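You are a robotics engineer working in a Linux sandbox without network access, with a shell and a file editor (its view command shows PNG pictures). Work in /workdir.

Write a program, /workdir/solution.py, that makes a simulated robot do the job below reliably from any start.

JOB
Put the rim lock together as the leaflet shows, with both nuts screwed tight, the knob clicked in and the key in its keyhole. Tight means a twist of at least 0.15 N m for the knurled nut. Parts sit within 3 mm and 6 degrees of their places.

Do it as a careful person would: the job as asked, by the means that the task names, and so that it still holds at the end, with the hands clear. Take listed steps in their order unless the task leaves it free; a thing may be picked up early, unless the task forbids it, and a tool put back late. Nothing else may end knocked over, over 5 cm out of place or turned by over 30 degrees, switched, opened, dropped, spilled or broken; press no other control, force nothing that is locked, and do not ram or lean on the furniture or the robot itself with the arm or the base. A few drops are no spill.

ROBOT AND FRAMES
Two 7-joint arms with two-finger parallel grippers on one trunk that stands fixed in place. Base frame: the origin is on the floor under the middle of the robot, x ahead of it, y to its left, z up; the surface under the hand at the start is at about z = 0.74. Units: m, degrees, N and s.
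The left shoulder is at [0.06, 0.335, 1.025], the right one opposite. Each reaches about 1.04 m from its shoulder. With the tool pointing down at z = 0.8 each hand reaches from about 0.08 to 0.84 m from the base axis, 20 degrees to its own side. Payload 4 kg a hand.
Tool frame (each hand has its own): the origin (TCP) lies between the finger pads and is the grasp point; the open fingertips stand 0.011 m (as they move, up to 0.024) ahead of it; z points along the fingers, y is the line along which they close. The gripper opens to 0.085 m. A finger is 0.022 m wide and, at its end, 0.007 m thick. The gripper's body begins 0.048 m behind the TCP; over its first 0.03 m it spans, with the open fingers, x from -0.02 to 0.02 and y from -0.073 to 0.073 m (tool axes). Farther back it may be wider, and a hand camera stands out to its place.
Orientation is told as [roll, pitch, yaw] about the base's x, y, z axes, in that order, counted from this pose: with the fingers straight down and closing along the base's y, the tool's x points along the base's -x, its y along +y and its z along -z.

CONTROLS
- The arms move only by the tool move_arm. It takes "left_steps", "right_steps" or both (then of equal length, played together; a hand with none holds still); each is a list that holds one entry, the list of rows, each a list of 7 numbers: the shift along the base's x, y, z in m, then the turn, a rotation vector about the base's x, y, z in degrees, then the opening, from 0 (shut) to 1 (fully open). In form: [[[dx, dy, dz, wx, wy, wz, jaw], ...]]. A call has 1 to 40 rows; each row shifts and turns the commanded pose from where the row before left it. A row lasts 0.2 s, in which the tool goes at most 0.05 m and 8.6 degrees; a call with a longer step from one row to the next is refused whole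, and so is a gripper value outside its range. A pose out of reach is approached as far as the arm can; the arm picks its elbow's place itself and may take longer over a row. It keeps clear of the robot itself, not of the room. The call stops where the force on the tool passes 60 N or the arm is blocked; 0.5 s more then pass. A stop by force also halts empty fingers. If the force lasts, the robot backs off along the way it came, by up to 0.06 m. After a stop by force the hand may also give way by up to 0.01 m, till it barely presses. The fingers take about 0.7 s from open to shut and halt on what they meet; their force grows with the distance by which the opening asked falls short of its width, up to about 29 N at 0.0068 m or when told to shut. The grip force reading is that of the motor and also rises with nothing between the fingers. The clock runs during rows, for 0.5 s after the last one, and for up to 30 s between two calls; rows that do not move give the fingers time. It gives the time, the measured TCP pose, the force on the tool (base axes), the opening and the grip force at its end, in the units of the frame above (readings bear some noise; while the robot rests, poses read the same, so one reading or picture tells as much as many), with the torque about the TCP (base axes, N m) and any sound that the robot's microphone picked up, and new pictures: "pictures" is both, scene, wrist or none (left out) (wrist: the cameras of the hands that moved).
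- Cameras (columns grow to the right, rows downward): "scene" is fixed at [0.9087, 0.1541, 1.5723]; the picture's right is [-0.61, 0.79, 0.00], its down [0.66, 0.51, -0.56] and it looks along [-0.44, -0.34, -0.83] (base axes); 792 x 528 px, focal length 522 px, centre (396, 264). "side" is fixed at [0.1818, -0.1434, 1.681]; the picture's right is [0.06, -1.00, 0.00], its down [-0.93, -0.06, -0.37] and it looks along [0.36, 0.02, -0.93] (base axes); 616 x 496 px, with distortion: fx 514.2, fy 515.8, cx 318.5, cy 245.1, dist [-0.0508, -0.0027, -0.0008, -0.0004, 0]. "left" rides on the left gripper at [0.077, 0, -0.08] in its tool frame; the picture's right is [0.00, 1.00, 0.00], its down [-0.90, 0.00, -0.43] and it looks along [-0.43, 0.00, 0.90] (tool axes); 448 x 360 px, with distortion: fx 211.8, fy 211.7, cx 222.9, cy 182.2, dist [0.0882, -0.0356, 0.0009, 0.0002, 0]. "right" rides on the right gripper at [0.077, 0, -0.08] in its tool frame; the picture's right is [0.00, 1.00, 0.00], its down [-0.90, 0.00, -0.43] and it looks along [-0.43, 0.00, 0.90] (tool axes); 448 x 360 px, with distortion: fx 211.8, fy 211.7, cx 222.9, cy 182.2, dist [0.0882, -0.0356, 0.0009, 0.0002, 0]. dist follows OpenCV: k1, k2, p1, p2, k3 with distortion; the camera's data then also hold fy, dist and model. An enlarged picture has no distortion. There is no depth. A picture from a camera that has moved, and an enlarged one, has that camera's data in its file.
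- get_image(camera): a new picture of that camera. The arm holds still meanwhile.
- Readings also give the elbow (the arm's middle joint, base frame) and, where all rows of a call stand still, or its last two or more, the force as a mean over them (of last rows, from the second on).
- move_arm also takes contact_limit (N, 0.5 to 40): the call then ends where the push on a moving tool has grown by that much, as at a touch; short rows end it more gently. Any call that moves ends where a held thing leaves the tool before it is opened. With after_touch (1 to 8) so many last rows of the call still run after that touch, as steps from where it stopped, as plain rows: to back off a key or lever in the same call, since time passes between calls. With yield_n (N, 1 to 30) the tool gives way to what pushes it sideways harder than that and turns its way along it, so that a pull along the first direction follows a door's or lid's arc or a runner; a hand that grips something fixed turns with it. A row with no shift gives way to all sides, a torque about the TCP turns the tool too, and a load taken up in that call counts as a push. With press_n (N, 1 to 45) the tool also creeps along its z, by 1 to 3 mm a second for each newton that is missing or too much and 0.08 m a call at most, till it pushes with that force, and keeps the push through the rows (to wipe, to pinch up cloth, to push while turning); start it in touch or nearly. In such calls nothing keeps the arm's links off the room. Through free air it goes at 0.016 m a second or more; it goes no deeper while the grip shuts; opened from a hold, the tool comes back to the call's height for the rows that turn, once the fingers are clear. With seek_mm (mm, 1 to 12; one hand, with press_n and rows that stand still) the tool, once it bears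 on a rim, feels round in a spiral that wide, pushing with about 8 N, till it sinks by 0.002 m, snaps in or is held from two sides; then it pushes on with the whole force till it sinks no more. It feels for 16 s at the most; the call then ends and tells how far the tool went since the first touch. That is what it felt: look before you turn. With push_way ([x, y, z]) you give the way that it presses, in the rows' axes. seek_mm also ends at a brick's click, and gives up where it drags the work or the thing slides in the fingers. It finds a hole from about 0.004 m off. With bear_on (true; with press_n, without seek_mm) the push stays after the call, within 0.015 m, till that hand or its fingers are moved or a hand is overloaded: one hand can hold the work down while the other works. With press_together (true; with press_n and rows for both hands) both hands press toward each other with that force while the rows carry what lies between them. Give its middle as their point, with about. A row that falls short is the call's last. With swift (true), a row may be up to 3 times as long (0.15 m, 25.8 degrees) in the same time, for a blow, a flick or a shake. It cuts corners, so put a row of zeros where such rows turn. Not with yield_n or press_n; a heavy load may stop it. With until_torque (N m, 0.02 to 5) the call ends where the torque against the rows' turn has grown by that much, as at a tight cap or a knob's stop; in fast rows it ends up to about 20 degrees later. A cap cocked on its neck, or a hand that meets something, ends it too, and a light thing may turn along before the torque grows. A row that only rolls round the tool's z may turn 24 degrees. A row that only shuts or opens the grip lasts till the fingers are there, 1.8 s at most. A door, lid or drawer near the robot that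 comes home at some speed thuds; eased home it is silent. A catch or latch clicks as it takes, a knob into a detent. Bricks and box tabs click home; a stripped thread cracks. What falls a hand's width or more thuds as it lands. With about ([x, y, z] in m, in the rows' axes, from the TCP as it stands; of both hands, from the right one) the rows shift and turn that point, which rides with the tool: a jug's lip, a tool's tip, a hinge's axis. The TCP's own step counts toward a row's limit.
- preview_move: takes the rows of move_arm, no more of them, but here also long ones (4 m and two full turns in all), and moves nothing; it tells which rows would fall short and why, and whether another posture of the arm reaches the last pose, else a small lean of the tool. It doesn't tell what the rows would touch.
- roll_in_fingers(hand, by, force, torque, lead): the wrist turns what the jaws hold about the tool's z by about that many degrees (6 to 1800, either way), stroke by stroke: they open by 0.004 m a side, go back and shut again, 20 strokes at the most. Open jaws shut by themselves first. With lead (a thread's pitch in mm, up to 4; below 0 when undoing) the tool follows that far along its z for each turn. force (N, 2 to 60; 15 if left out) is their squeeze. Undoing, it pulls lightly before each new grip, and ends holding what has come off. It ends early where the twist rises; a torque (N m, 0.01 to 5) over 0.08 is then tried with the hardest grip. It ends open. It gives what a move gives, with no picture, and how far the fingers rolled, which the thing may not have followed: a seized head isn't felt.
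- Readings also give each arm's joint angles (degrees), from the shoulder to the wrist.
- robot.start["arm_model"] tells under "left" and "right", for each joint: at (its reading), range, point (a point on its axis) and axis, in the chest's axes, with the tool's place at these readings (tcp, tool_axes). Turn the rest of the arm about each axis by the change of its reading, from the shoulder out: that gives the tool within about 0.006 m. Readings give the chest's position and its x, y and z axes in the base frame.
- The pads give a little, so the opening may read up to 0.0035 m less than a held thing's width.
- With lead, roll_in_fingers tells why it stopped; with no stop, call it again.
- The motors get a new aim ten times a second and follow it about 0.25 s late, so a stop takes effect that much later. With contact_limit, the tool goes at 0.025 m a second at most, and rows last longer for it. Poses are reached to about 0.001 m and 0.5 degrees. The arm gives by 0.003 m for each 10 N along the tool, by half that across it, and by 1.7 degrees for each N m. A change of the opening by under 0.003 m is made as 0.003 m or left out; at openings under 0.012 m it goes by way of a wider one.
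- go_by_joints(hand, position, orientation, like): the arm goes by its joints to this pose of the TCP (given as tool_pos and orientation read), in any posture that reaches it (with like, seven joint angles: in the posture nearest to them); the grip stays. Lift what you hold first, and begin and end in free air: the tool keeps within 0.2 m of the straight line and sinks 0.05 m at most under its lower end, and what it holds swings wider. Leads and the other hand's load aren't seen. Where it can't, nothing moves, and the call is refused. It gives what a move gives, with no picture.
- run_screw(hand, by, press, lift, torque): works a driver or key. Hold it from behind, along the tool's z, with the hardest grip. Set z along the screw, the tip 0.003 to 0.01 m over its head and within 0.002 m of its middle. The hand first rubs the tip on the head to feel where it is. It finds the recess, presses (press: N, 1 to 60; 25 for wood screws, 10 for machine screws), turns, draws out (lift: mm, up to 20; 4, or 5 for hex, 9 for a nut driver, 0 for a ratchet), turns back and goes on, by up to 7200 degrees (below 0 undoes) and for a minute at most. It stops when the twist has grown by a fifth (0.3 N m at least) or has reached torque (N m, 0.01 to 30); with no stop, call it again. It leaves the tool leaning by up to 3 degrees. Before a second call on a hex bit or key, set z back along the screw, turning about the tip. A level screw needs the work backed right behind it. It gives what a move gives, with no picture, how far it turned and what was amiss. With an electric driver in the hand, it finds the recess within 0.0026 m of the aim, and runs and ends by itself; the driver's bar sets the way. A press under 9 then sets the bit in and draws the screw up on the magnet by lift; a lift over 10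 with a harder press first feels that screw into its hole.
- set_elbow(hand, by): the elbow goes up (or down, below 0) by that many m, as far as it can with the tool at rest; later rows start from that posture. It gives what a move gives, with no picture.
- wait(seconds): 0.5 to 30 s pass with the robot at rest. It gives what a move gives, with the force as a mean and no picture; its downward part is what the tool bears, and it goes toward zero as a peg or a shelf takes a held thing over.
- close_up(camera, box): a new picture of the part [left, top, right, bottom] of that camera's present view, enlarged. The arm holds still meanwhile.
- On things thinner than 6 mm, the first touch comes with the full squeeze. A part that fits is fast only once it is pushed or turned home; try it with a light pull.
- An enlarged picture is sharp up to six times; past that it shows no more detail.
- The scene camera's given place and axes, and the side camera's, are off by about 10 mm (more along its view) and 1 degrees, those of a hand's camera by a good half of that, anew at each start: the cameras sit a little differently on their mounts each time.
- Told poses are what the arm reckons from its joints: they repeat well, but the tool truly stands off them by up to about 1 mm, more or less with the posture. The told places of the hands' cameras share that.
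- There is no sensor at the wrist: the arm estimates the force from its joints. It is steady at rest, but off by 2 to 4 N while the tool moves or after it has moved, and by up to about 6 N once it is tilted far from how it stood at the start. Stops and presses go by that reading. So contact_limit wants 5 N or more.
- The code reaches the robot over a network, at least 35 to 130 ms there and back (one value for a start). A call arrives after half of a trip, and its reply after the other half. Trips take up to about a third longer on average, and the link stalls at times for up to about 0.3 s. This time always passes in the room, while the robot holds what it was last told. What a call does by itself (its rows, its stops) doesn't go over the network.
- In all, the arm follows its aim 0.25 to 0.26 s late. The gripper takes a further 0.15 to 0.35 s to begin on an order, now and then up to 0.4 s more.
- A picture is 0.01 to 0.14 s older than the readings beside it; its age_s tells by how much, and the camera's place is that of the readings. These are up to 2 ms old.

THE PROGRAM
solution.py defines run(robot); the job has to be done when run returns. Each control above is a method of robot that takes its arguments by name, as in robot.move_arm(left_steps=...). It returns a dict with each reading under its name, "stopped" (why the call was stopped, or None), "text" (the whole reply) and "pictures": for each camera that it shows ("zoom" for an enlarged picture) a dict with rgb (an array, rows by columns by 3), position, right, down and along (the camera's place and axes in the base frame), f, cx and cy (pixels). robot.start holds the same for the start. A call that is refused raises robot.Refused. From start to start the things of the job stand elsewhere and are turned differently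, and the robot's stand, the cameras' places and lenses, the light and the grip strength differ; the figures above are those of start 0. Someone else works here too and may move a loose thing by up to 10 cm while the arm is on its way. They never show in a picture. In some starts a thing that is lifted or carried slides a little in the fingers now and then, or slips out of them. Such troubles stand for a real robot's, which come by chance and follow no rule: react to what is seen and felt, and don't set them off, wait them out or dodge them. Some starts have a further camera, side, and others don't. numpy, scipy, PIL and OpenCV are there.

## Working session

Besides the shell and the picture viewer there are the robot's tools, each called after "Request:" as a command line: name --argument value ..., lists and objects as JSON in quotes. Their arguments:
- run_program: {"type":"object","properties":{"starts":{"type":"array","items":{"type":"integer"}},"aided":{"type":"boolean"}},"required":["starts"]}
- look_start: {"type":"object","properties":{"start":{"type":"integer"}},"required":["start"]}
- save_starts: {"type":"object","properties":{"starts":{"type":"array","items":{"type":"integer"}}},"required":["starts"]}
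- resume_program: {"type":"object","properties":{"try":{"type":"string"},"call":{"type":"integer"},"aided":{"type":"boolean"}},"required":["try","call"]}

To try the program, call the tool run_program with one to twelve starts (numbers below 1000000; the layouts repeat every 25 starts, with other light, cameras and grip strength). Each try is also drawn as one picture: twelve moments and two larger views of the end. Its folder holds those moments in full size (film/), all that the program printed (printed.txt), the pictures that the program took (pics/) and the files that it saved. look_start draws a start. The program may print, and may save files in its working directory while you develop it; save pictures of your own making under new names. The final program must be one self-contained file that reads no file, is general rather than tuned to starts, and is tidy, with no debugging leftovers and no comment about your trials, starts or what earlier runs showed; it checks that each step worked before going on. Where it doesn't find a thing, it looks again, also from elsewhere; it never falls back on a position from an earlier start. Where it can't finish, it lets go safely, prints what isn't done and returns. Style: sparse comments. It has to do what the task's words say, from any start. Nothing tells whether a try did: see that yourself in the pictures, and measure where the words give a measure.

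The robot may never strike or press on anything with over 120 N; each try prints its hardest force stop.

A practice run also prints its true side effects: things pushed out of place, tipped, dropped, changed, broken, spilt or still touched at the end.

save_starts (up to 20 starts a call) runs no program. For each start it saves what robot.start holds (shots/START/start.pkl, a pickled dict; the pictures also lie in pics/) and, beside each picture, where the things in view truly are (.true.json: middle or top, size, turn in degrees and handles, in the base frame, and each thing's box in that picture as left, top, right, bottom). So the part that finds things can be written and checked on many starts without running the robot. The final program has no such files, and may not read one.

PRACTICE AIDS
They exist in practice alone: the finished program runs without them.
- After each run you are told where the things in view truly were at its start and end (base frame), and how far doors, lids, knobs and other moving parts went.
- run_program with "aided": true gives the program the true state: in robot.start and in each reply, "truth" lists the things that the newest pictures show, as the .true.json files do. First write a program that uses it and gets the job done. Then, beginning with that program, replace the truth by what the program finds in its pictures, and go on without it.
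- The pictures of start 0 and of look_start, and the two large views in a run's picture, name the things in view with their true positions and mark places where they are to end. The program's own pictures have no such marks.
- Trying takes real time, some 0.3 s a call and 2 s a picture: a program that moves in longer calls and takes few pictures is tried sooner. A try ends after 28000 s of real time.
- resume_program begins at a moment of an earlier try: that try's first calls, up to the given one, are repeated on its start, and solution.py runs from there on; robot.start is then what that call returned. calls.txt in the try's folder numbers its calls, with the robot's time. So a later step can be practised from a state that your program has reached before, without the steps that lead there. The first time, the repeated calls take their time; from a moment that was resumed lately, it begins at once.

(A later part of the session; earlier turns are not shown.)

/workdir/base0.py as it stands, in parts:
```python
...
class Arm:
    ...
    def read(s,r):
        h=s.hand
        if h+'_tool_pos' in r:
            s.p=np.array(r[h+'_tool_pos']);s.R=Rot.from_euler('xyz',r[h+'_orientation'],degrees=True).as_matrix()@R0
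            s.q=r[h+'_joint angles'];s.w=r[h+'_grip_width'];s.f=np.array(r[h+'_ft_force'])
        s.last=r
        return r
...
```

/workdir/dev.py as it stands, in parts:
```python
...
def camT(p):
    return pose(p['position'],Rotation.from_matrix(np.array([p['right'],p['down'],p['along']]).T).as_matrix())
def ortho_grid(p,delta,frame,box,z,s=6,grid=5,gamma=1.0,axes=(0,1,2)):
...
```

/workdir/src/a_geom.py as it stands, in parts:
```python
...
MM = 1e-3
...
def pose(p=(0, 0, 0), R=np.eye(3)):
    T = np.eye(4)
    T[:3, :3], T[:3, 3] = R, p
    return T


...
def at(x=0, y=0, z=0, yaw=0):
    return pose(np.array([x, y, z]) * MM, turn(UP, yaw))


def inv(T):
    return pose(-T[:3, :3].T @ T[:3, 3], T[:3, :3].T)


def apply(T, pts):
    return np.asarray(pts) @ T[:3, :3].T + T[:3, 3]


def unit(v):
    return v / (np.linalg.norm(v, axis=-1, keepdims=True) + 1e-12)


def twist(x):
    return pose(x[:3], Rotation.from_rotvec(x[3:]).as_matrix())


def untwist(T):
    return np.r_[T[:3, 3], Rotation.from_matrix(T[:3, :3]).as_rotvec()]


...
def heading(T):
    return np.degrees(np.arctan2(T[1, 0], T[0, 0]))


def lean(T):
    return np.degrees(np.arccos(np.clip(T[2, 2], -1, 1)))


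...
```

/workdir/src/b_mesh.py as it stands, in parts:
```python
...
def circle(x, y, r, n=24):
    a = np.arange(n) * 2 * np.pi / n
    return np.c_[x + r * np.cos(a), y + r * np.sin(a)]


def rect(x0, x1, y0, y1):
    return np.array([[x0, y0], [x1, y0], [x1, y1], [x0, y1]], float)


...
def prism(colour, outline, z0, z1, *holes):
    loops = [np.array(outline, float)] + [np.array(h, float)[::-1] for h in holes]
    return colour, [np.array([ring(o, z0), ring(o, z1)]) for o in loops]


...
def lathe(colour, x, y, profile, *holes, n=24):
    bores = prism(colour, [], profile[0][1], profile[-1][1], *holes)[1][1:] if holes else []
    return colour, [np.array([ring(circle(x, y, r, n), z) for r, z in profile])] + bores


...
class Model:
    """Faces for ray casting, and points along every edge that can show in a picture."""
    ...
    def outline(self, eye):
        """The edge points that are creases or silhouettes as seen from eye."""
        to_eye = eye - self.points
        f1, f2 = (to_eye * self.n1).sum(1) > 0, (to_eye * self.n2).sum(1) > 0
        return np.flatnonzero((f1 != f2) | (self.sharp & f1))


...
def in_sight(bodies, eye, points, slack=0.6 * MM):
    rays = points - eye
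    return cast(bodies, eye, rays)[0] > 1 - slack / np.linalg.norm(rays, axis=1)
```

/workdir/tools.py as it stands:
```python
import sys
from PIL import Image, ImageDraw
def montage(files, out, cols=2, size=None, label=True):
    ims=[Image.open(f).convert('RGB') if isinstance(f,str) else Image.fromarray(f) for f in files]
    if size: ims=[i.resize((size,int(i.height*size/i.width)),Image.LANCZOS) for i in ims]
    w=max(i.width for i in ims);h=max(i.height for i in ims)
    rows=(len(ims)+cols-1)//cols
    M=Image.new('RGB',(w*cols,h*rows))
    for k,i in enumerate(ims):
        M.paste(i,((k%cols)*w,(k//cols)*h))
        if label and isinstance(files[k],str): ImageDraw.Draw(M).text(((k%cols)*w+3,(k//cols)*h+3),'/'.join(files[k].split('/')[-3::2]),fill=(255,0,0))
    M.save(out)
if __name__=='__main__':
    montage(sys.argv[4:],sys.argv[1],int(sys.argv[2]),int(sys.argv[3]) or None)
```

View /workdir/tmp/m.png

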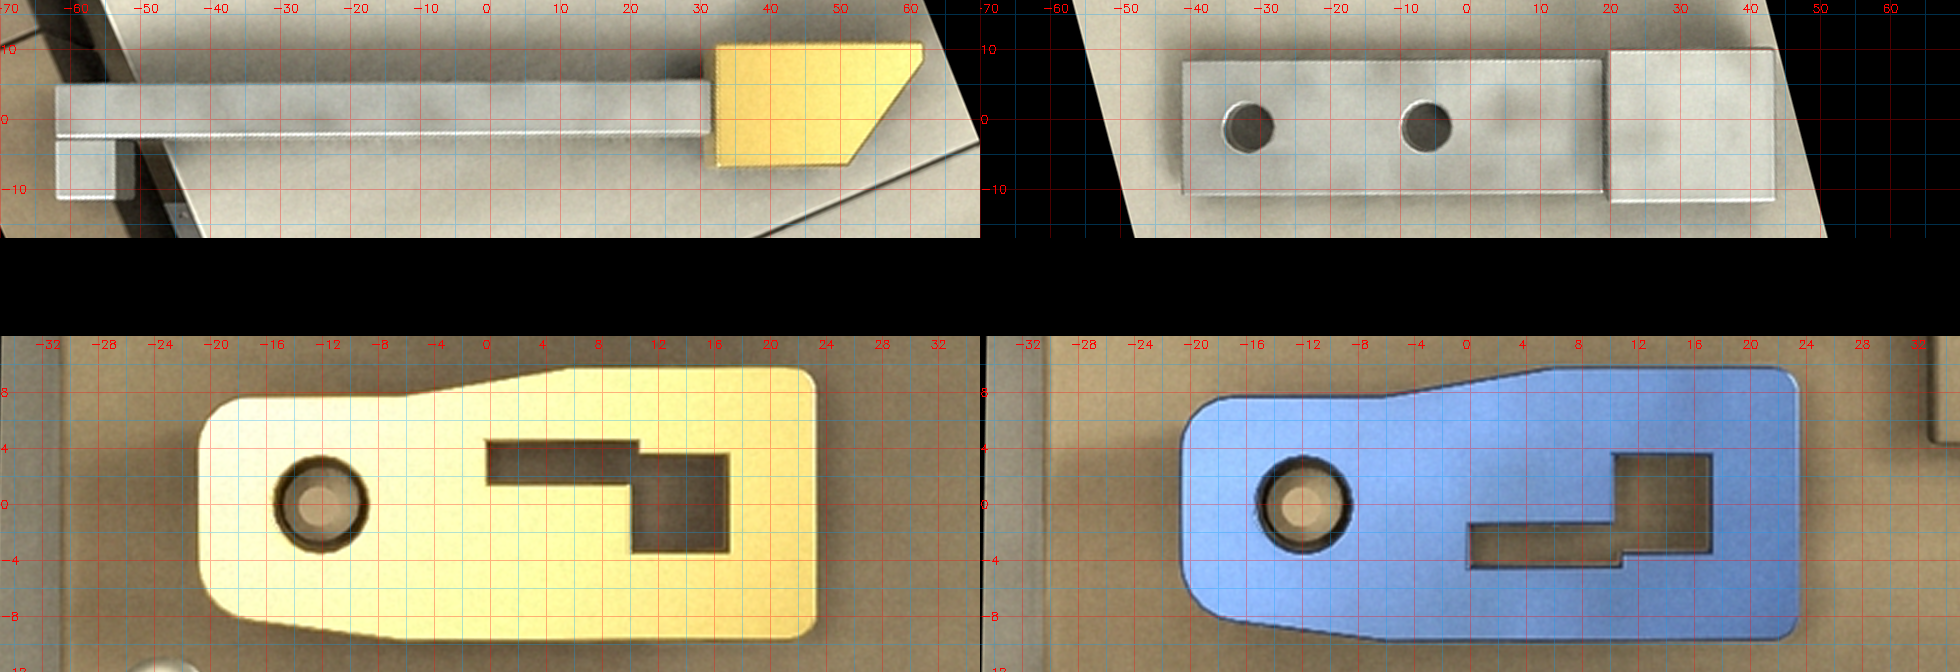

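View /workdir/tmp/m2.png

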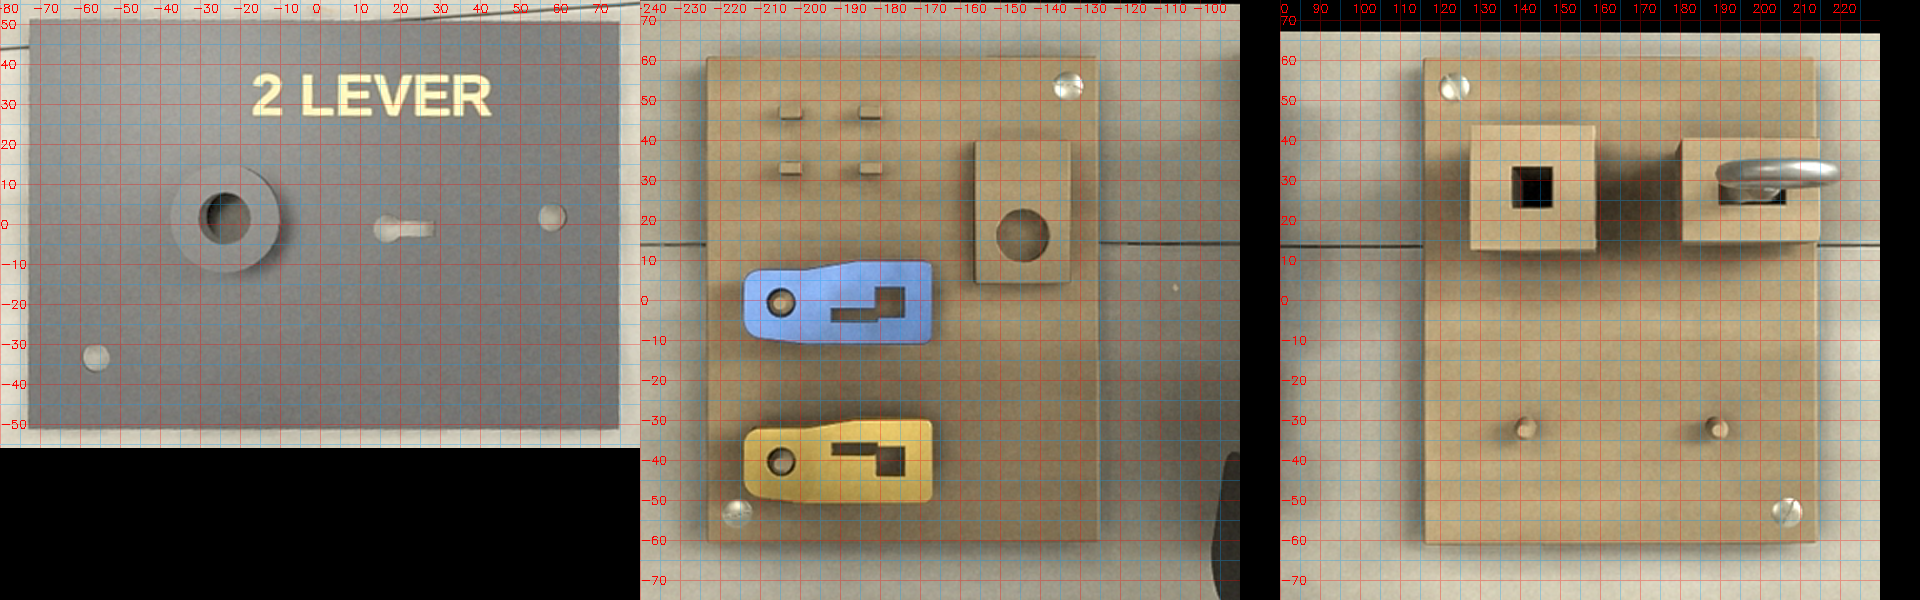

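```bash
cd /workdir; cat > src/d_fit.py <<'EOF'
# Pictures, and fitting models to the edges in them.

def sample(image, u, v):
    return cv2.remap(image, u.astype(np.float32), v.astype(np.float32), cv2.INTER_LINEAR)


def tensor(image):
    gx, gy = (cv2.Scharr(image, cv2.CV_32F, *d, scale=1 / 32) for d in ((1, 0), (0, 1)))
    return np.dstack([(gx * gx).sum(2), (gx * gy).sum(2), (gy * gy).sum(2)])


def across(J, nx, ny):
    """Strength of the edge with this normal, less that of a crossing one."""
    normal = J[..., 0] * nx * nx + 2 * J[..., 1] * nx * ny + J[..., 2] * ny * ny
    other = J[..., 0] + J[..., 2] - normal
    return np.maximum(np.sqrt(np.maximum(normal, 0)) - np.sqrt(np.maximum(other, 0)), 0)


class View:
    """An undistorted picture, with the camera's mount correction and the fingers that hide part of it."""

    def __init__(self, picture, mount=np.eye(4), tool=np.eye(4), hiding=()):
        axes = Rotation.from_matrix(np.array([picture[k] for k in ('right', 'down', 'along')]).T)
        self.told = pose(picture['position'], axes.as_matrix())
        self.T, self.tool, self.hiding = self.told @ mount, tool, list(hiding)
        self.f, self.c = picture['f'], np.array([picture['cx'], picture['cy']])
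        self.rgb = np.asarray(picture['rgb'])
        self.size = np.array(self.rgb.shape[1::-1])
        self.smooth = cv2.GaussianBlur(np.sqrt(self.rgb.astype(np.float32) + 10), (0, 0), 0.8)
        self.J = tensor(self.smooth)
        self.grain = max(0.03, np.percentile(np.sqrt(self.J[..., 0] + self.J[..., 2]), 35))

    @property
    def eye(self):
        return self.T[:3, 3]

    def project(self, points):
        c = apply(inv(self.T), points)
        return self.f * c[..., :2] / np.maximum(c[..., 2:], 1e-3) + self.c, c[..., 2]

    def rays(self, uv):
        return np.c_[(uv - self.c) / self.f, np.ones(len(uv))] @ self.T[:3, :3].T

    def inside(self, uv, margin=2):
        return ((uv > margin) & (uv < self.size - 1 - margin)).all(-1)

    def trace(self, model, T, others, reach, most):
        """Edge strength along the normals of the model's visible edge points."""
        k = model.outline(apply(inv(T), self.eye))
        k = k[self.inside(self.project(apply(T, model.points[k]))[0])][:2 * most]
        points = apply(T, model.points[k])
        seen = in_sight([(model, T), *others, *self.hiding], self.eye, points)
        k, points = k[seen][:most], points[seen][:most]
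        if len(k) < 8:
            return None
        uv, depth = self.project(points)
        n = unit(self.project(points + 1e-4 * model.tangent[k] @ T[:3, :3].T)[0] - uv)[:, ::-1] * [1, -1]
        scale = self.f / np.median(depth)
        half = int(np.clip(reach * scale, 4, 70))
        s = np.arange(-half, half + 1)
        J = sample(self.J, uv[:, :1] + s * n[:, :1], uv[:, 1:] + s * n[:, 1:])
        strength = across(J, n[:, :1], n[:, 1:])
        # How far a point's picture moves along its normal when the point moves.
        push = np.c_[n * self.f, -(n * (uv - self.c)).sum(1)] / depth[:, None] @ self.T[:3, :3].T
        return Trace(k, points, push, strength, half, scale, self.grain)


class Trace:
    def __init__(self, index, points, push, strength, half, scale, grain):
        self.index, self.points, self.push, self.half, self.scale = index, points, push, half, scale
        a, b, c = strength[:, :-2], strength[:, 1:-1], strength[:, 2:]
        peak = (b >= a) & (b > c)
        self.offset = np.arange(1 - half, half) + np.where(peak, (a - c) / np.minimum(2 * (a - 2 * b + c), -1e-9), 0)
        self.weight = peak * b ** 2 / (b ** 2 + (2 * grain) ** 2) * (0.75 + 0.25 * np.minimum(b / (12 * grain), 1))
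        self.tolerance = max(0.8, 0.2 * MM * scale)

    def match(self, shift, width):
        w = self.weight * np.exp(-0.5 * ((self.offset - shift[:, None]) / width) ** 2)
        best = np.arange(len(w)), w.argmax(1)
        return self.offset[best], w[best]

    def support(self, shifts, width):
        """Mean edge evidence for many candidate shifts of the points."""
        r = int(2 * width + 1)
        bell = np.exp(-0.5 * (np.arange(-r, r + 1) / width) ** 2)
        padded = np.pad(self.weight, ((0, 0), (2 * r, 2 * r)))
        n = self.weight.shape[1] + 2 * r
        field = np.max([padded[:, i:i + n] * g for i, g in enumerate(bell)], 0)
        column = np.clip(np.rint(shifts + self.half - 1 + r), 0, n - 1).astype(int)
        return field[np.arange(len(field)), column].mean(1)

    def jacobian(self, frame, centre):
        return np.c_[self.push @ frame, np.cross(self.points - centre, self.push) @ frame]


def search(traces, jacobians, spread, rng):
    """Random search for the small motion that puts most edge points on edges."""
    best, cov = np.zeros(len(spread)), np.diag(spread ** 2)
    for _ in range(4):
        x = best + rng.standard_normal((500, len(spread))) @ np.linalg.cholesky(cov).T
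        x[0] = best
        score = -0.004 * ((x / spread) ** 2).sum(1)
        for t, J in zip(traces, jacobians):
            width = max(t.tolerance, 0.3 * np.sqrt(((J @ cov) * J).sum(1).mean()))
            score += t.support(x @ J.T, width) / len(traces)
        top = x[np.argsort(-score)[:20]]
        best, cov = top[0], 0.7 * np.cov(top.T) + 0.06 * cov
    return best


def solve(traces, jacobians, x, prior, bias, widths):
    for width in widths:
        H, g = np.diag(1 / prior ** 2), -bias / prior ** 2
        for t, J in zip(traces, jacobians):
            offset, w = t.match(J @ x, width * t.tolerance)
            w = w * min(1, 60 / len(w)) / t.tolerance ** 2
            H, g = H + J.T @ (J * w[:, None]), g + J.T @ (w * offset)
        x = np.linalg.solve(H, g)
    return x, H


def fit(model, T, views, spread, others=(), held=False, rounds=3, most=260):
    """Refines a pose; spread is how far off it may be (mm and degrees). A held pose is in tool axes.

    Returns the pose and the share of its edge points that lie on edges.
    """
    spread = np.array(spread, float) * np.repeat([MM, np.pi / 180], 3)
    total, score, rng = np.zeros(6), 0, np.random.default_rng(0)
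    for i in range(rounds):
        reach = 2.5 * (spread[:3].max() + model.radius * spread[3:].max() / 2) / (1 + 2 * i)
        traces, jacobians = [], []
        for view in views:
            frame = view.tool if held else np.eye(4)
            t = view.trace(model, frame @ T, others, reach, most)
            if t:
                traces.append(t)
                jacobians.append(t.jacobian(frame[:3, :3], apply(frame @ T, model.centre)))
        if not traces:
            return T, 0
        x = search(traces, jacobians, spread / (1 + 3 * i), rng) if i < rounds - 1 else np.zeros(6)
        x, _ = solve(traces, jacobians, x, spread, total, (2.5, 1.8, 1.3, 1.3))
        total += x
        centre = pose(apply(T, model.centre))
        T = centre @ twist(x) @ inv(centre) @ T
        score = np.concatenate([t.match(J @ x, 1.3 * t.tolerance)[1] for t, J in zip(traces, jacobians)]).mean()
    return T, score


EOF
cat >> dev.py <<'EOF'
import re
for f in ('b_mesh','d_fit'):exec(open(f'/workdir/src/{f}.py').read())
def draw(view,bodies,others=(),k=1,col=(255,0,0)):
    im=cv2.resize(view.rgb,None,fx=k,fy=k,interpolation=cv2.INTER_CUBIC).copy()
    for m,T in bodies:
        i=m.outline(apply(inv(T),view.eye));p=apply(T,m.points[i])
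        p=p[view.inside(view.project(p)[0])]
        if not len(p):continue
        p=p[in_sight([*bodies,*others],view.eye,p)]
        for u,v in np.rint((view.project(p)[0]+0.5)*k-0.5).astype(int):im[v,u]=col
    return im
class Param:
    def __init__(s,src):
        s.src=src;s.x=np.array([float(v) for v in re.findall(r'~(-?[\d.]+)',src)]);s.x0=s.x.copy()
    def text(s,x=None,fmt='%r'):
        it=iter(s.x if x is None else x)
        return re.sub(r'~(-?[\d.]+)',lambda m:fmt%float(next(it)),s.src)
    def model(s,x=None):
        g=dict(globals());exec(s.text(x,'(%r)'),g);return Model(g['S'])
def bundle(items,mount,iters=6,shape=True,jit=0.3,reach=2,free_mount=True,verbose=True,widths=None):
    """items: dict(P,T,views,prior,others,held). Joint shape, pose, mount and per-view jitter."""
    views=list({id(v):v for it in items for v in it['views']}.values());vi={id(v):i for i,v in enumerate(views)}
    for v in views:
        if not hasattr(v,'jit'):v.jit=np.zeros(3)
    for it in items:it.setdefault('tot',np.zeros(6))
    for k in range(iters):
        for v in views:v.T=pose(v.jit)@v.told@mount
        prior=[np.r_[[6e-3]*3,[0.012]*3]*(1 if free_mount else 1e-5),np.full(3*len(views),jit*MM)];bias=[untwist(mount)*free_mount,np.concatenate([v.jit for v in views])]
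        n=6+3*len(views)
        for it in items:
            it['o']=n;n+=6+len(it['P'].x)
            prior+=[np.array(it['prior'])*np.repeat([MM,np.pi/180],3),np.full(len(it['P'].x),1.5 if shape else 1e-5)];bias+=[it['tot'],(it['P'].x-it['P'].x0)*shape]
        TR=[];JS=[];own=[]
        for it in items:
            P=it['P'];m=it['m']=P.model();dE=[]
            if shape:
              for j in range(len(P.x)):
                x=P.x.copy();x[j]+=0.01;dE.append((P.model(x).edges[:,:2]-m.edges[:,:2])/0.01)
            for v in it['views']:
                F=v.tool if it.get('held') else np.eye(4);T=F@it['T']
                t=v.trace(m,T,it.get('others',()),reach*MM,900)
                if not t:continue
                J=np.zeros((len(t.index),n));J[:,:6]=-t.jacobian(v.T[:3,:3],v.eye);i=6+3*vi[id(v)];J[:,i:i+3]=-t.push*(not it.get('held'))
                o=it['o'];J[:,o:o+6]=t.jacobian(F[:3,:3],apply(T,m.centre))
                e,f=m.edge[t.index],m.frac[t.index][:,None]
                for j,d in enumerate(dE):J[:,o+6+j]=((d[e,0]*(1-f)+d[e,1]*f)*(t.push@T[:3,:3])).sum(1)
                TR.append(t);JS.append(J);own.append(it)
        w=widths[k] if widths else max(1.2,5*0.65**k)
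        x,H=solve(TR,JS,np.zeros(n),np.concatenate(prior),np.concatenate(bias),(w,w,w))
        mount=mount@twist(x[:6])
        for i,v in enumerate(views):v.jit=v.jit+x[6+3*i:9+3*i]
        sd=np.sqrt(np.diag(np.linalg.inv(H)))
        for it in items:
            o=it['o'];c=pose(apply(it['T'],it['m'].centre));it['T']=c@twist(x[o:o+6])@inv(c)@it['T'];it['tot']+=x[o:o+6]
            it['P'].x=it['P'].x+x[o+6:o+6+len(it['P'].x)];it['sd']=sd[o+6:o+6+len(it['P'].x)]
            it['score']=np.mean([t.match(J@x,1.3*t.tolerance)[1].mean() for t,J,w_ in zip(TR,JS,own) if w_ is it])
    for v in views:v.T=pose(v.jit)@v.told@mount
    for it in items:it['m']=it['P'].model()
    if verbose:
        print('mount',untwist(mount)*np.repeat([1e3,57.3],3),'jit',np.std([v.jit for v in views],0)*1e3)
        for it in items:
            print('#',it.get('name'),'score %.2f'%it['score'],it['T'][:3,3]*1e3,'yaw %.2f lean %.2f'%(heading(it['T']),lean(it['T'])),'weak',np.flatnonzero(it['sd']>0.3))
            if shape:print(it['P'].text(fmt='~%.1f'))
    return mount
EOF
cat > tmp/t.py <<'EOF'
from dev import *
import time
D=pickle.load(open('data/d005.pkl','rb'));mount=np.load('data/delta0.npy')@at(0,0,-3.5)
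src={}
src['case']=('''a,b,f,t,w=~75,~52,~11,~31,~3;k=~8
S=[box(WOOD,~-81,~64,-65+~0,65+~0,0,k),box(DARK,-a,a,-b,b,k,f,circle(~-24,~2,~6.5),circle(~16,~-1,~3.7)),
prism(DARK,[[a,b],[-a,b],[-a,-b],[a,-b],[a,~-36],[a-w,~-36],[a-w,w-b],[w-a,w-b],[w-a,b-w],[a-w,b-w],[a-w,~37],[a,~37]],f,t),box(DARK,a-w,a,~-12,~17,f,t)]
r1,r2,z1,z2,z3,r3=~4.7,~3,~31,~40,~41,~2.3
S+=[lathe(STEEL,x,y,[(r1,f),(r1,z1),(r2,z1+.01),(r2,z2),(r3,z3)]) for x,y in ((~-58,~-34.5),(~58.5,~1.5))]
p1,p2,h1,h2=~2.7,~1.5,~26,~29
S+=[lathe(DARK,x,y,[(p1,f),(p1,h1),(p2,h2)]) for x,y in ((~0,~-24),(~26,~-24))]
q=~2;S+=[lathe(DARK,~-18,~15.3,[(q,f),(q,~18),(~1,~20)])]
l,g,h=~3,~1.3,~15
S+=[box(DARK,x-l,x+l,y-g,y+g,f,h) for x in(~-66.5,~-46) for y in (~33.6,~19.7)]
x=~2.3;h=~16;S+=[box(DARK,x-l,x+l,y-g,y+g,f,h) for y in (~33,~20.6)]''',at(607,-140.3,740,-90))
src['latch']=('''x0,x1,w,h=~-63,32,~4,~10
y0,y1=~-9,~9
S=[box(STEEL,x0,x1,-w,w,0,h),box(STEEL,x0,~-54.5,~-13,-w,0,~10),prism(BRASS,[[x1,y0],[~51.5,y0],[~62.5,~7],[~62.5,y1],[x1,y1]],0,~14)]''',at(448,-353,740,67)@at(0.3,1.8))
src['dead']=('''w,v,r=~9.7,~11,~3.6
S=[box(STEEL,~-9.7,52,-w,w,0,~6,circle(0,0,r),circle(~26,0,r)),box(STEEL,~52,~76,-v,v,0,~14)]''',at(420,-192,740,-15)@at(-32.3,-1))
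lev='''y1,y2,y3,x0,x1=~7.8,~9.8,~-9.7,~-8.9,~35.8
out=[[x0,~-4.5],[~-7.9,~-6.9],[~-5.5,~-8.2],[~6,y3],[34,y3],[~35.3,~-9.2],[x1,-7.9],[x1,8],[~35.3,~9.3],[34,y2],[~18,y2],[~6,y1],[~-5.5,y1],[~-7.9,~6.8],[x0,~4.3]]
a,b,c,d,e,g,h=~12,~22.3,~29.4,~3.6,~1.4,~4.6,~23
gate=np.array([[a,e],[b,e],[b,-d],[c,-d],[c,d],[h,d],[h,g],[a,g]])
S=[prism(BRASS,out,0,~4,circle(0,0,~3.5),%s)]'''
src['brass']=(lev%'gate',at(569,51,757,-90)@at(-11.9,0))
src['blued']=(lev%'(gate*[1,-1])[::-1]',at(607,51,757,-90)@at(-11.9,0))
src['cover']=('''a,b,t,r=~75,~52,~2,~3.5;x,y,q=~-24,~2,~6.3
kx,ky,kr,kw=~16.5,~-1,~3.4,~2
key=np.r_[circle(kx,ky,kr)[3:-2],np.array([[kx+2.8,ky-kw],[~29,ky-kw],[~29,ky+kw],[kx+2.8,ky+kw]])]
S=[box(DARK,-a,a,-b,b,0,t,circle(~-57,~-34,r),circle(~58.5,~1.5,r),circle(x,y,q),key),prism(DARK,circle(x,y,~13),t,~14,circle(x,y,q))]''',at(429,2,740,-94))
src['follower']=('''r,s,w=~8.5,~4.3,~3
S=[lathe(BRASS,0,0,[(r,~2),(r,~19.3),(~7.7,~20)],rect(-s,s,-s,s)),box(BRASS,-w,w,7.5,~18.5,~5,~13)]''',at(508.2,-212.5,740,-131))
src['nut']=('''r=~12.3
S=[lathe(BRASS,0,0,[(r,~2),(r,~11.5),(~11,~13)],circle(0,0,~3))]''',at(492.6,-121.7,740,0))
src['lboard']=('''k=~8
S=[box(WOOD,-48-~0,48+~0,-60-~0,60+~0,0,k),box(WOOD,~19,~42.5,~4,~38,k,~13,circle(~31,~16,~6.5))]
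a,b,w,h=~-39,~8,~5,~17
S+=[box(WOOD,a,b,y-w,y+w,k,h) for y in (~0,~-38)]
S+=[box(WOOD,x-3,x+3,y-1.3,y+1.3,k,12) for x in(~-27,~-7) for y in (~46.5,~33)]''',at(607,-140,740,-90)@at(-175.5,0))
src['kboard']=('''k=~8
S=[box(WOOD,-48-~0,48+~0,-60-~0,60+~0,0,k),box(WOOD,~-35,~-7,~12,~40,k,~36,rect(~-25.5,~-16.5,~21.5,~30.5)),box(WOOD,~13,~45,~14,~38,k,~30,rect(~21,~37,~22.5,~29.5))]
S+=[lathe(WOOD,x,y,[(2.5,k),(2.5,15),(1.5,17)]) for x,y in((~-23,~-31),(~23,~-31))]''',at(607,-140,740,-90)@at(165,0))
items=[]
for n,(s,T) in src.items():
    V=[View(d[1],mount) for d in D if d[0].startswith(n)]
    it=dict(name=n,P=Param(s),T=T,views=V,prior=[3,3,0.1,.1,.1,2 if n!='nut' else .01])
    if n=='case':it['P'].x0=it['P'].x.copy()
    t=time.time();it['T'],sc=fit(it['P'].model(),T,V[:6],[1.5,1.5,0.1,.1,.1,1]);print(n,sc,time.time()-t)
    items.append(it)
for it in items:
    if it['name']=='lboard':it['others']=[(i['P'].model(),i['T']) for i in items if i['name'] in('brass','blued')]
mount=bundle(items,mount,iters=7)
pickle.dump((items,mount),open('data/items.pkl','wb'))
montage([draw(it['views'][j],[(it['m'],it['T'])]) for it in items for j in (2,)]+[draw(items[0]['views'][j],[(items[0]['m'],items[0]['T'])]) for j in (7,10,13,15,17)],'tmp/m.png',4)
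EOF
time ./py tmp/t.py
```

```text
case 0.4112078866890684 0.24295997619628906
latch 0.6098152038251267 0.1152656078338623
dead 0.5855803340203029 0.1187598705291748
brass 0.8027068995715035 0.12116026878356934
blued 0.6984574910495113 0.11707806587219238
cover 0.7180539608148311 0.1362018585205078
follower 0.4517829131169598 0.12352752685546875
nut 0.4713868227086619 0.12014508247375488
lboard 0.3116791299157473 0.13783526420593262
kboard 0.35650298805251507 0.10386466979980469
mount [ 1.34   2.521 -3.166  0.078  0.351  0.191] jit [0.166 0.13  0.153]
# case score 0.62 [ 607.129 -140.875  740.333] yaw -89.79 lean 0.25 weak [26 27 43]
a,b,f,t,w=~75.3,~52.1,~11.7,~34.0,~2.8;k=~11.5
S=[box(WOOD,~-82.3,~64.8,-65+~-0.3,65+~0.2,0,k),box(DARK,-a,a,-b,b,k,f,circle(~-23.8,~2.0,~6.2),circle(~16.0,~-0.9,~3.4)),
prism(DARK,[[a,b],[-a,b],[-a,-b],[a,-b],[a,~-36.0],[a-w,~-35.6],[a-w,w-b],[w-a,w-b],[w-a,b-w],[a-w,b-w],[a-w,~36.8],[a,~37.1]],f,t),box(DARK,a-w,a,~-12.2,~17.5,f,t)]
r1,r2,z1,z2,z3,r3=~4.5,~3.0,~33.4,~41.0,~41.0,~2.3
S+=[lathe(STEEL,x,y,[(r1,f),(r1,z1),(r2,z1+.01),(r2,z2),(r3,z3)]) for x,y in ((~-58.2,~-33.8),(~58.5,~2.2))]
p1,p2,h1,h2=~3.0,~1.4,~28.1,~30.4
S+=[lathe(DARK,x,y,[(p1,f),(p1,h1),(p2,h2)]) for x,y in ((~-0.0,~-23.8),(~26.0,~-23.9))]
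q=~2.0;S+=[lathe(DARK,~-17.9,~15.6,[(q,f),(q,~18.8),(~0.8,~22.3)])]
l,g,h=~2.5,~1.6,~14.3
S+=[box(DARK,x-l,x+l,y-g,y+g,f,h) for x in(~-65.0,~-46.0) for y in (~34.5,~20.5)]
x=~2.3;h=~13.6;S+=[box(DARK,x-l,x+l,y-g,y+g,f,h) for y in (~33.6,~21.4)]
# latch score 0.78 [ 446.523 -352.183  740.258] yaw 67.40 lean 0.19 weak [10]
x0,x1,w,h=~-63.8,32,~3.8,~10.5
y0,y1=~-8.7,~8.8
S=[box(STEEL,x0,x1,-w,w,0,h),box(STEEL,x0,~-55.1,~-12.9,-w,0,~10.4),prism(BRASS,[[x1,y0],[~50.9,y0],[~61.9,~6.6],[~61.7,y1],[x1,y1]],0,~13.7)]
# dead score 0.74 [ 388.426 -184.91   739.225] yaw -14.63 lean 0.05 weak []
w,v,r=~9.8,~10.7,~3.6
S=[box(STEEL,~-9.7,52,-w,w,0,~5.9,circle(0,0,r),circle(~26.0,0,r)),box(STEEL,~52.4,~75.5,-v,v,0,~14.6)]
# brass score 0.88 [569.086  63.12  756.974] yaw -89.76 lean 0.03 weak [ 5  6  7  8 10 11 12 13 14 15 16 17 20]
y1,y2,y3,x0,x1=~7.8,~9.9,~-9.9,~-8.9,~35.9
out=[[x0,~-4.8],[~-8.0,~-6.8],[~-6.0,~-8.2],[~5.8,y3],[34,y3],[~35.4,~-9.4],[x1,-7.9],[x1,8],[~35.5,~9.4],[34,y2],[~18.2,y2],[~5.8,y1],[~-5.4,y1],[~-7.6,~7.1],[x0,~4.7]]
a,b,c,d,e,g,h=~12.0,~22.5,~29.6,~3.6,~1.4,~4.6,~23.1
gate=np.array([[a,e],[b,e],[b,-d],[c,-d],[c,d],[h,d],[h,g],[a,g]])
S=[prism(BRASS,out,0,~3.8,circle(0,0,~3.5),gate)]
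# blued score 0.85 [607.144  63.079 756.886] yaw -89.80 lean 0.03 weak [ 5  6  7  8 10 15 16 17 20]
y1,y2,y3,x0,x1=~7.8,~9.8,~-9.9,~-8.9,~35.8
out=[[x0,~-4.9],[~-7.9,~-7.0],[~-5.7,~-8.3],[~6.0,y3],[34,y3],[~35.4,~-9.5],[x1,-7.9],[x1,8],[~35.5,~9.4],[34,y2],[~18.3,y2],[~5.8,y1],[~-5.3,y1],[~-7.7,~7.2],[x0,~4.6]]
a,b,c,d,e,g,h=~11.9,~22.4,~29.6,~3.6,~1.4,~4.7,~23.1
gate=np.array([[a,e],[b,e],[b,-d],[c,-d],[c,d],[h,d],[h,g],[a,g]])
S=[prism(BRASS,out,0,~3.9,circle(0,0,~3.5),(gate*[1,-1])[::-1])]
# cover score 0.82 [429.214   0.72  739.879] yaw -94.12 lean 0.14 weak [11 12]
a,b,t,r=~74.9,~51.9,~1.9,~3.5;x,y,q=~-24.0,~1.9,~6.2
kx,ky,kr,kw=~15.9,~-1.0,~3.5,~2.0
key=np.r_[circle(kx,ky,kr)[3:-2],np.array([[kx+2.8,ky-kw],[~28.6,ky-kw],[~27.8,ky+kw],[kx+2.8,ky+kw]])]
S=[box(DARK,-a,a,-b,b,0,t,circle(~-57.9,~-33.9,r),circle(~57.8,~2.0,r),circle(x,y,q),key),prism(DARK,circle(x,y,~13.0),t,~13.9,circle(x,y,q))]
# follower score 0.86 [ 508.148 -212.394  740.153] yaw -131.25 lean 0.04 weak []
r,s,w=~8.9,~4.3,~3.3
S=[lathe(BRASS,0,0,[(r,~2.5),(r,~19.6),(~8.4,~20.3)],rect(-s,s,-s,s)),box(BRASS,-w,w,7.5,~18.2,~2.7,~10.6)]
# nut score 0.80 [ 492.582 -121.667  740.144] yaw 0.07 lean 0.08 weak [2]
r=~12.7
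S=[lathe(BRASS,0,0,[(r,~1.8),(r,~10.6),(~11.6,~12.8)],circle(0,0,~3.1))]
# lboard score 0.51 [605.567  35.443 739.856] yaw -89.80 lean 0.07 weak [ 1  2  3  4  5  6  7  8 10 11 13 14 16 17 18 19 20 21 22]
k=~7.6
S=[box(WOOD,-48-~0.5,48+~-0.9,-60-~0.3,60+~-1.0,0,k),box(WOOD,~19.4,~43.0,~3.7,~38.0,k,~11.5,circle(~31.2,~17.6,~6.7))]
a,b,w,h=~-37.8,~7.8,~4.8,~16.6
S+=[box(WOOD,a,b,y-w,y+w,k,h) for y in (~0.5,~-37.4)]
S+=[box(WOOD,x-3,x+3,y-1.3,y+1.3,k,12) for x in(~-27.5,~-7.1) for y in (~46.2,~32.3)]
# kboard score 0.67 [ 607.209 -305.779  740.129] yaw -89.79 lean 0.10 weak [ 1  2  3  4  5  6  7  8 10 11 12 13 14 15 16 17 19 20 21 22 23 24 25 26]
k=~7.7
S=[box(WOOD,-48-~1.7,48+~-2.1,-60-~1.3,60+~1.7,0,k),box(WOOD,~-34.0,~-6.2,~12.2,~39.9,k,~38.7,rect(~-24.9,~-15.7,~21.5,~30.7)),box(WOOD,~13.8,~45.5,~14.2,~37.9,k,~31.7,rect(~22.0,~37.6,~22.4,~30.1))]
S+=[lathe(WOOD,x,y,[(2.5,k),(2.5,15),(1.5,17)]) for x,y in((~-24.4,~-31.8),(~22.5,~-31.8))]
real	0m26.959s
user	0m40.335s
sys	0m1.760s
```

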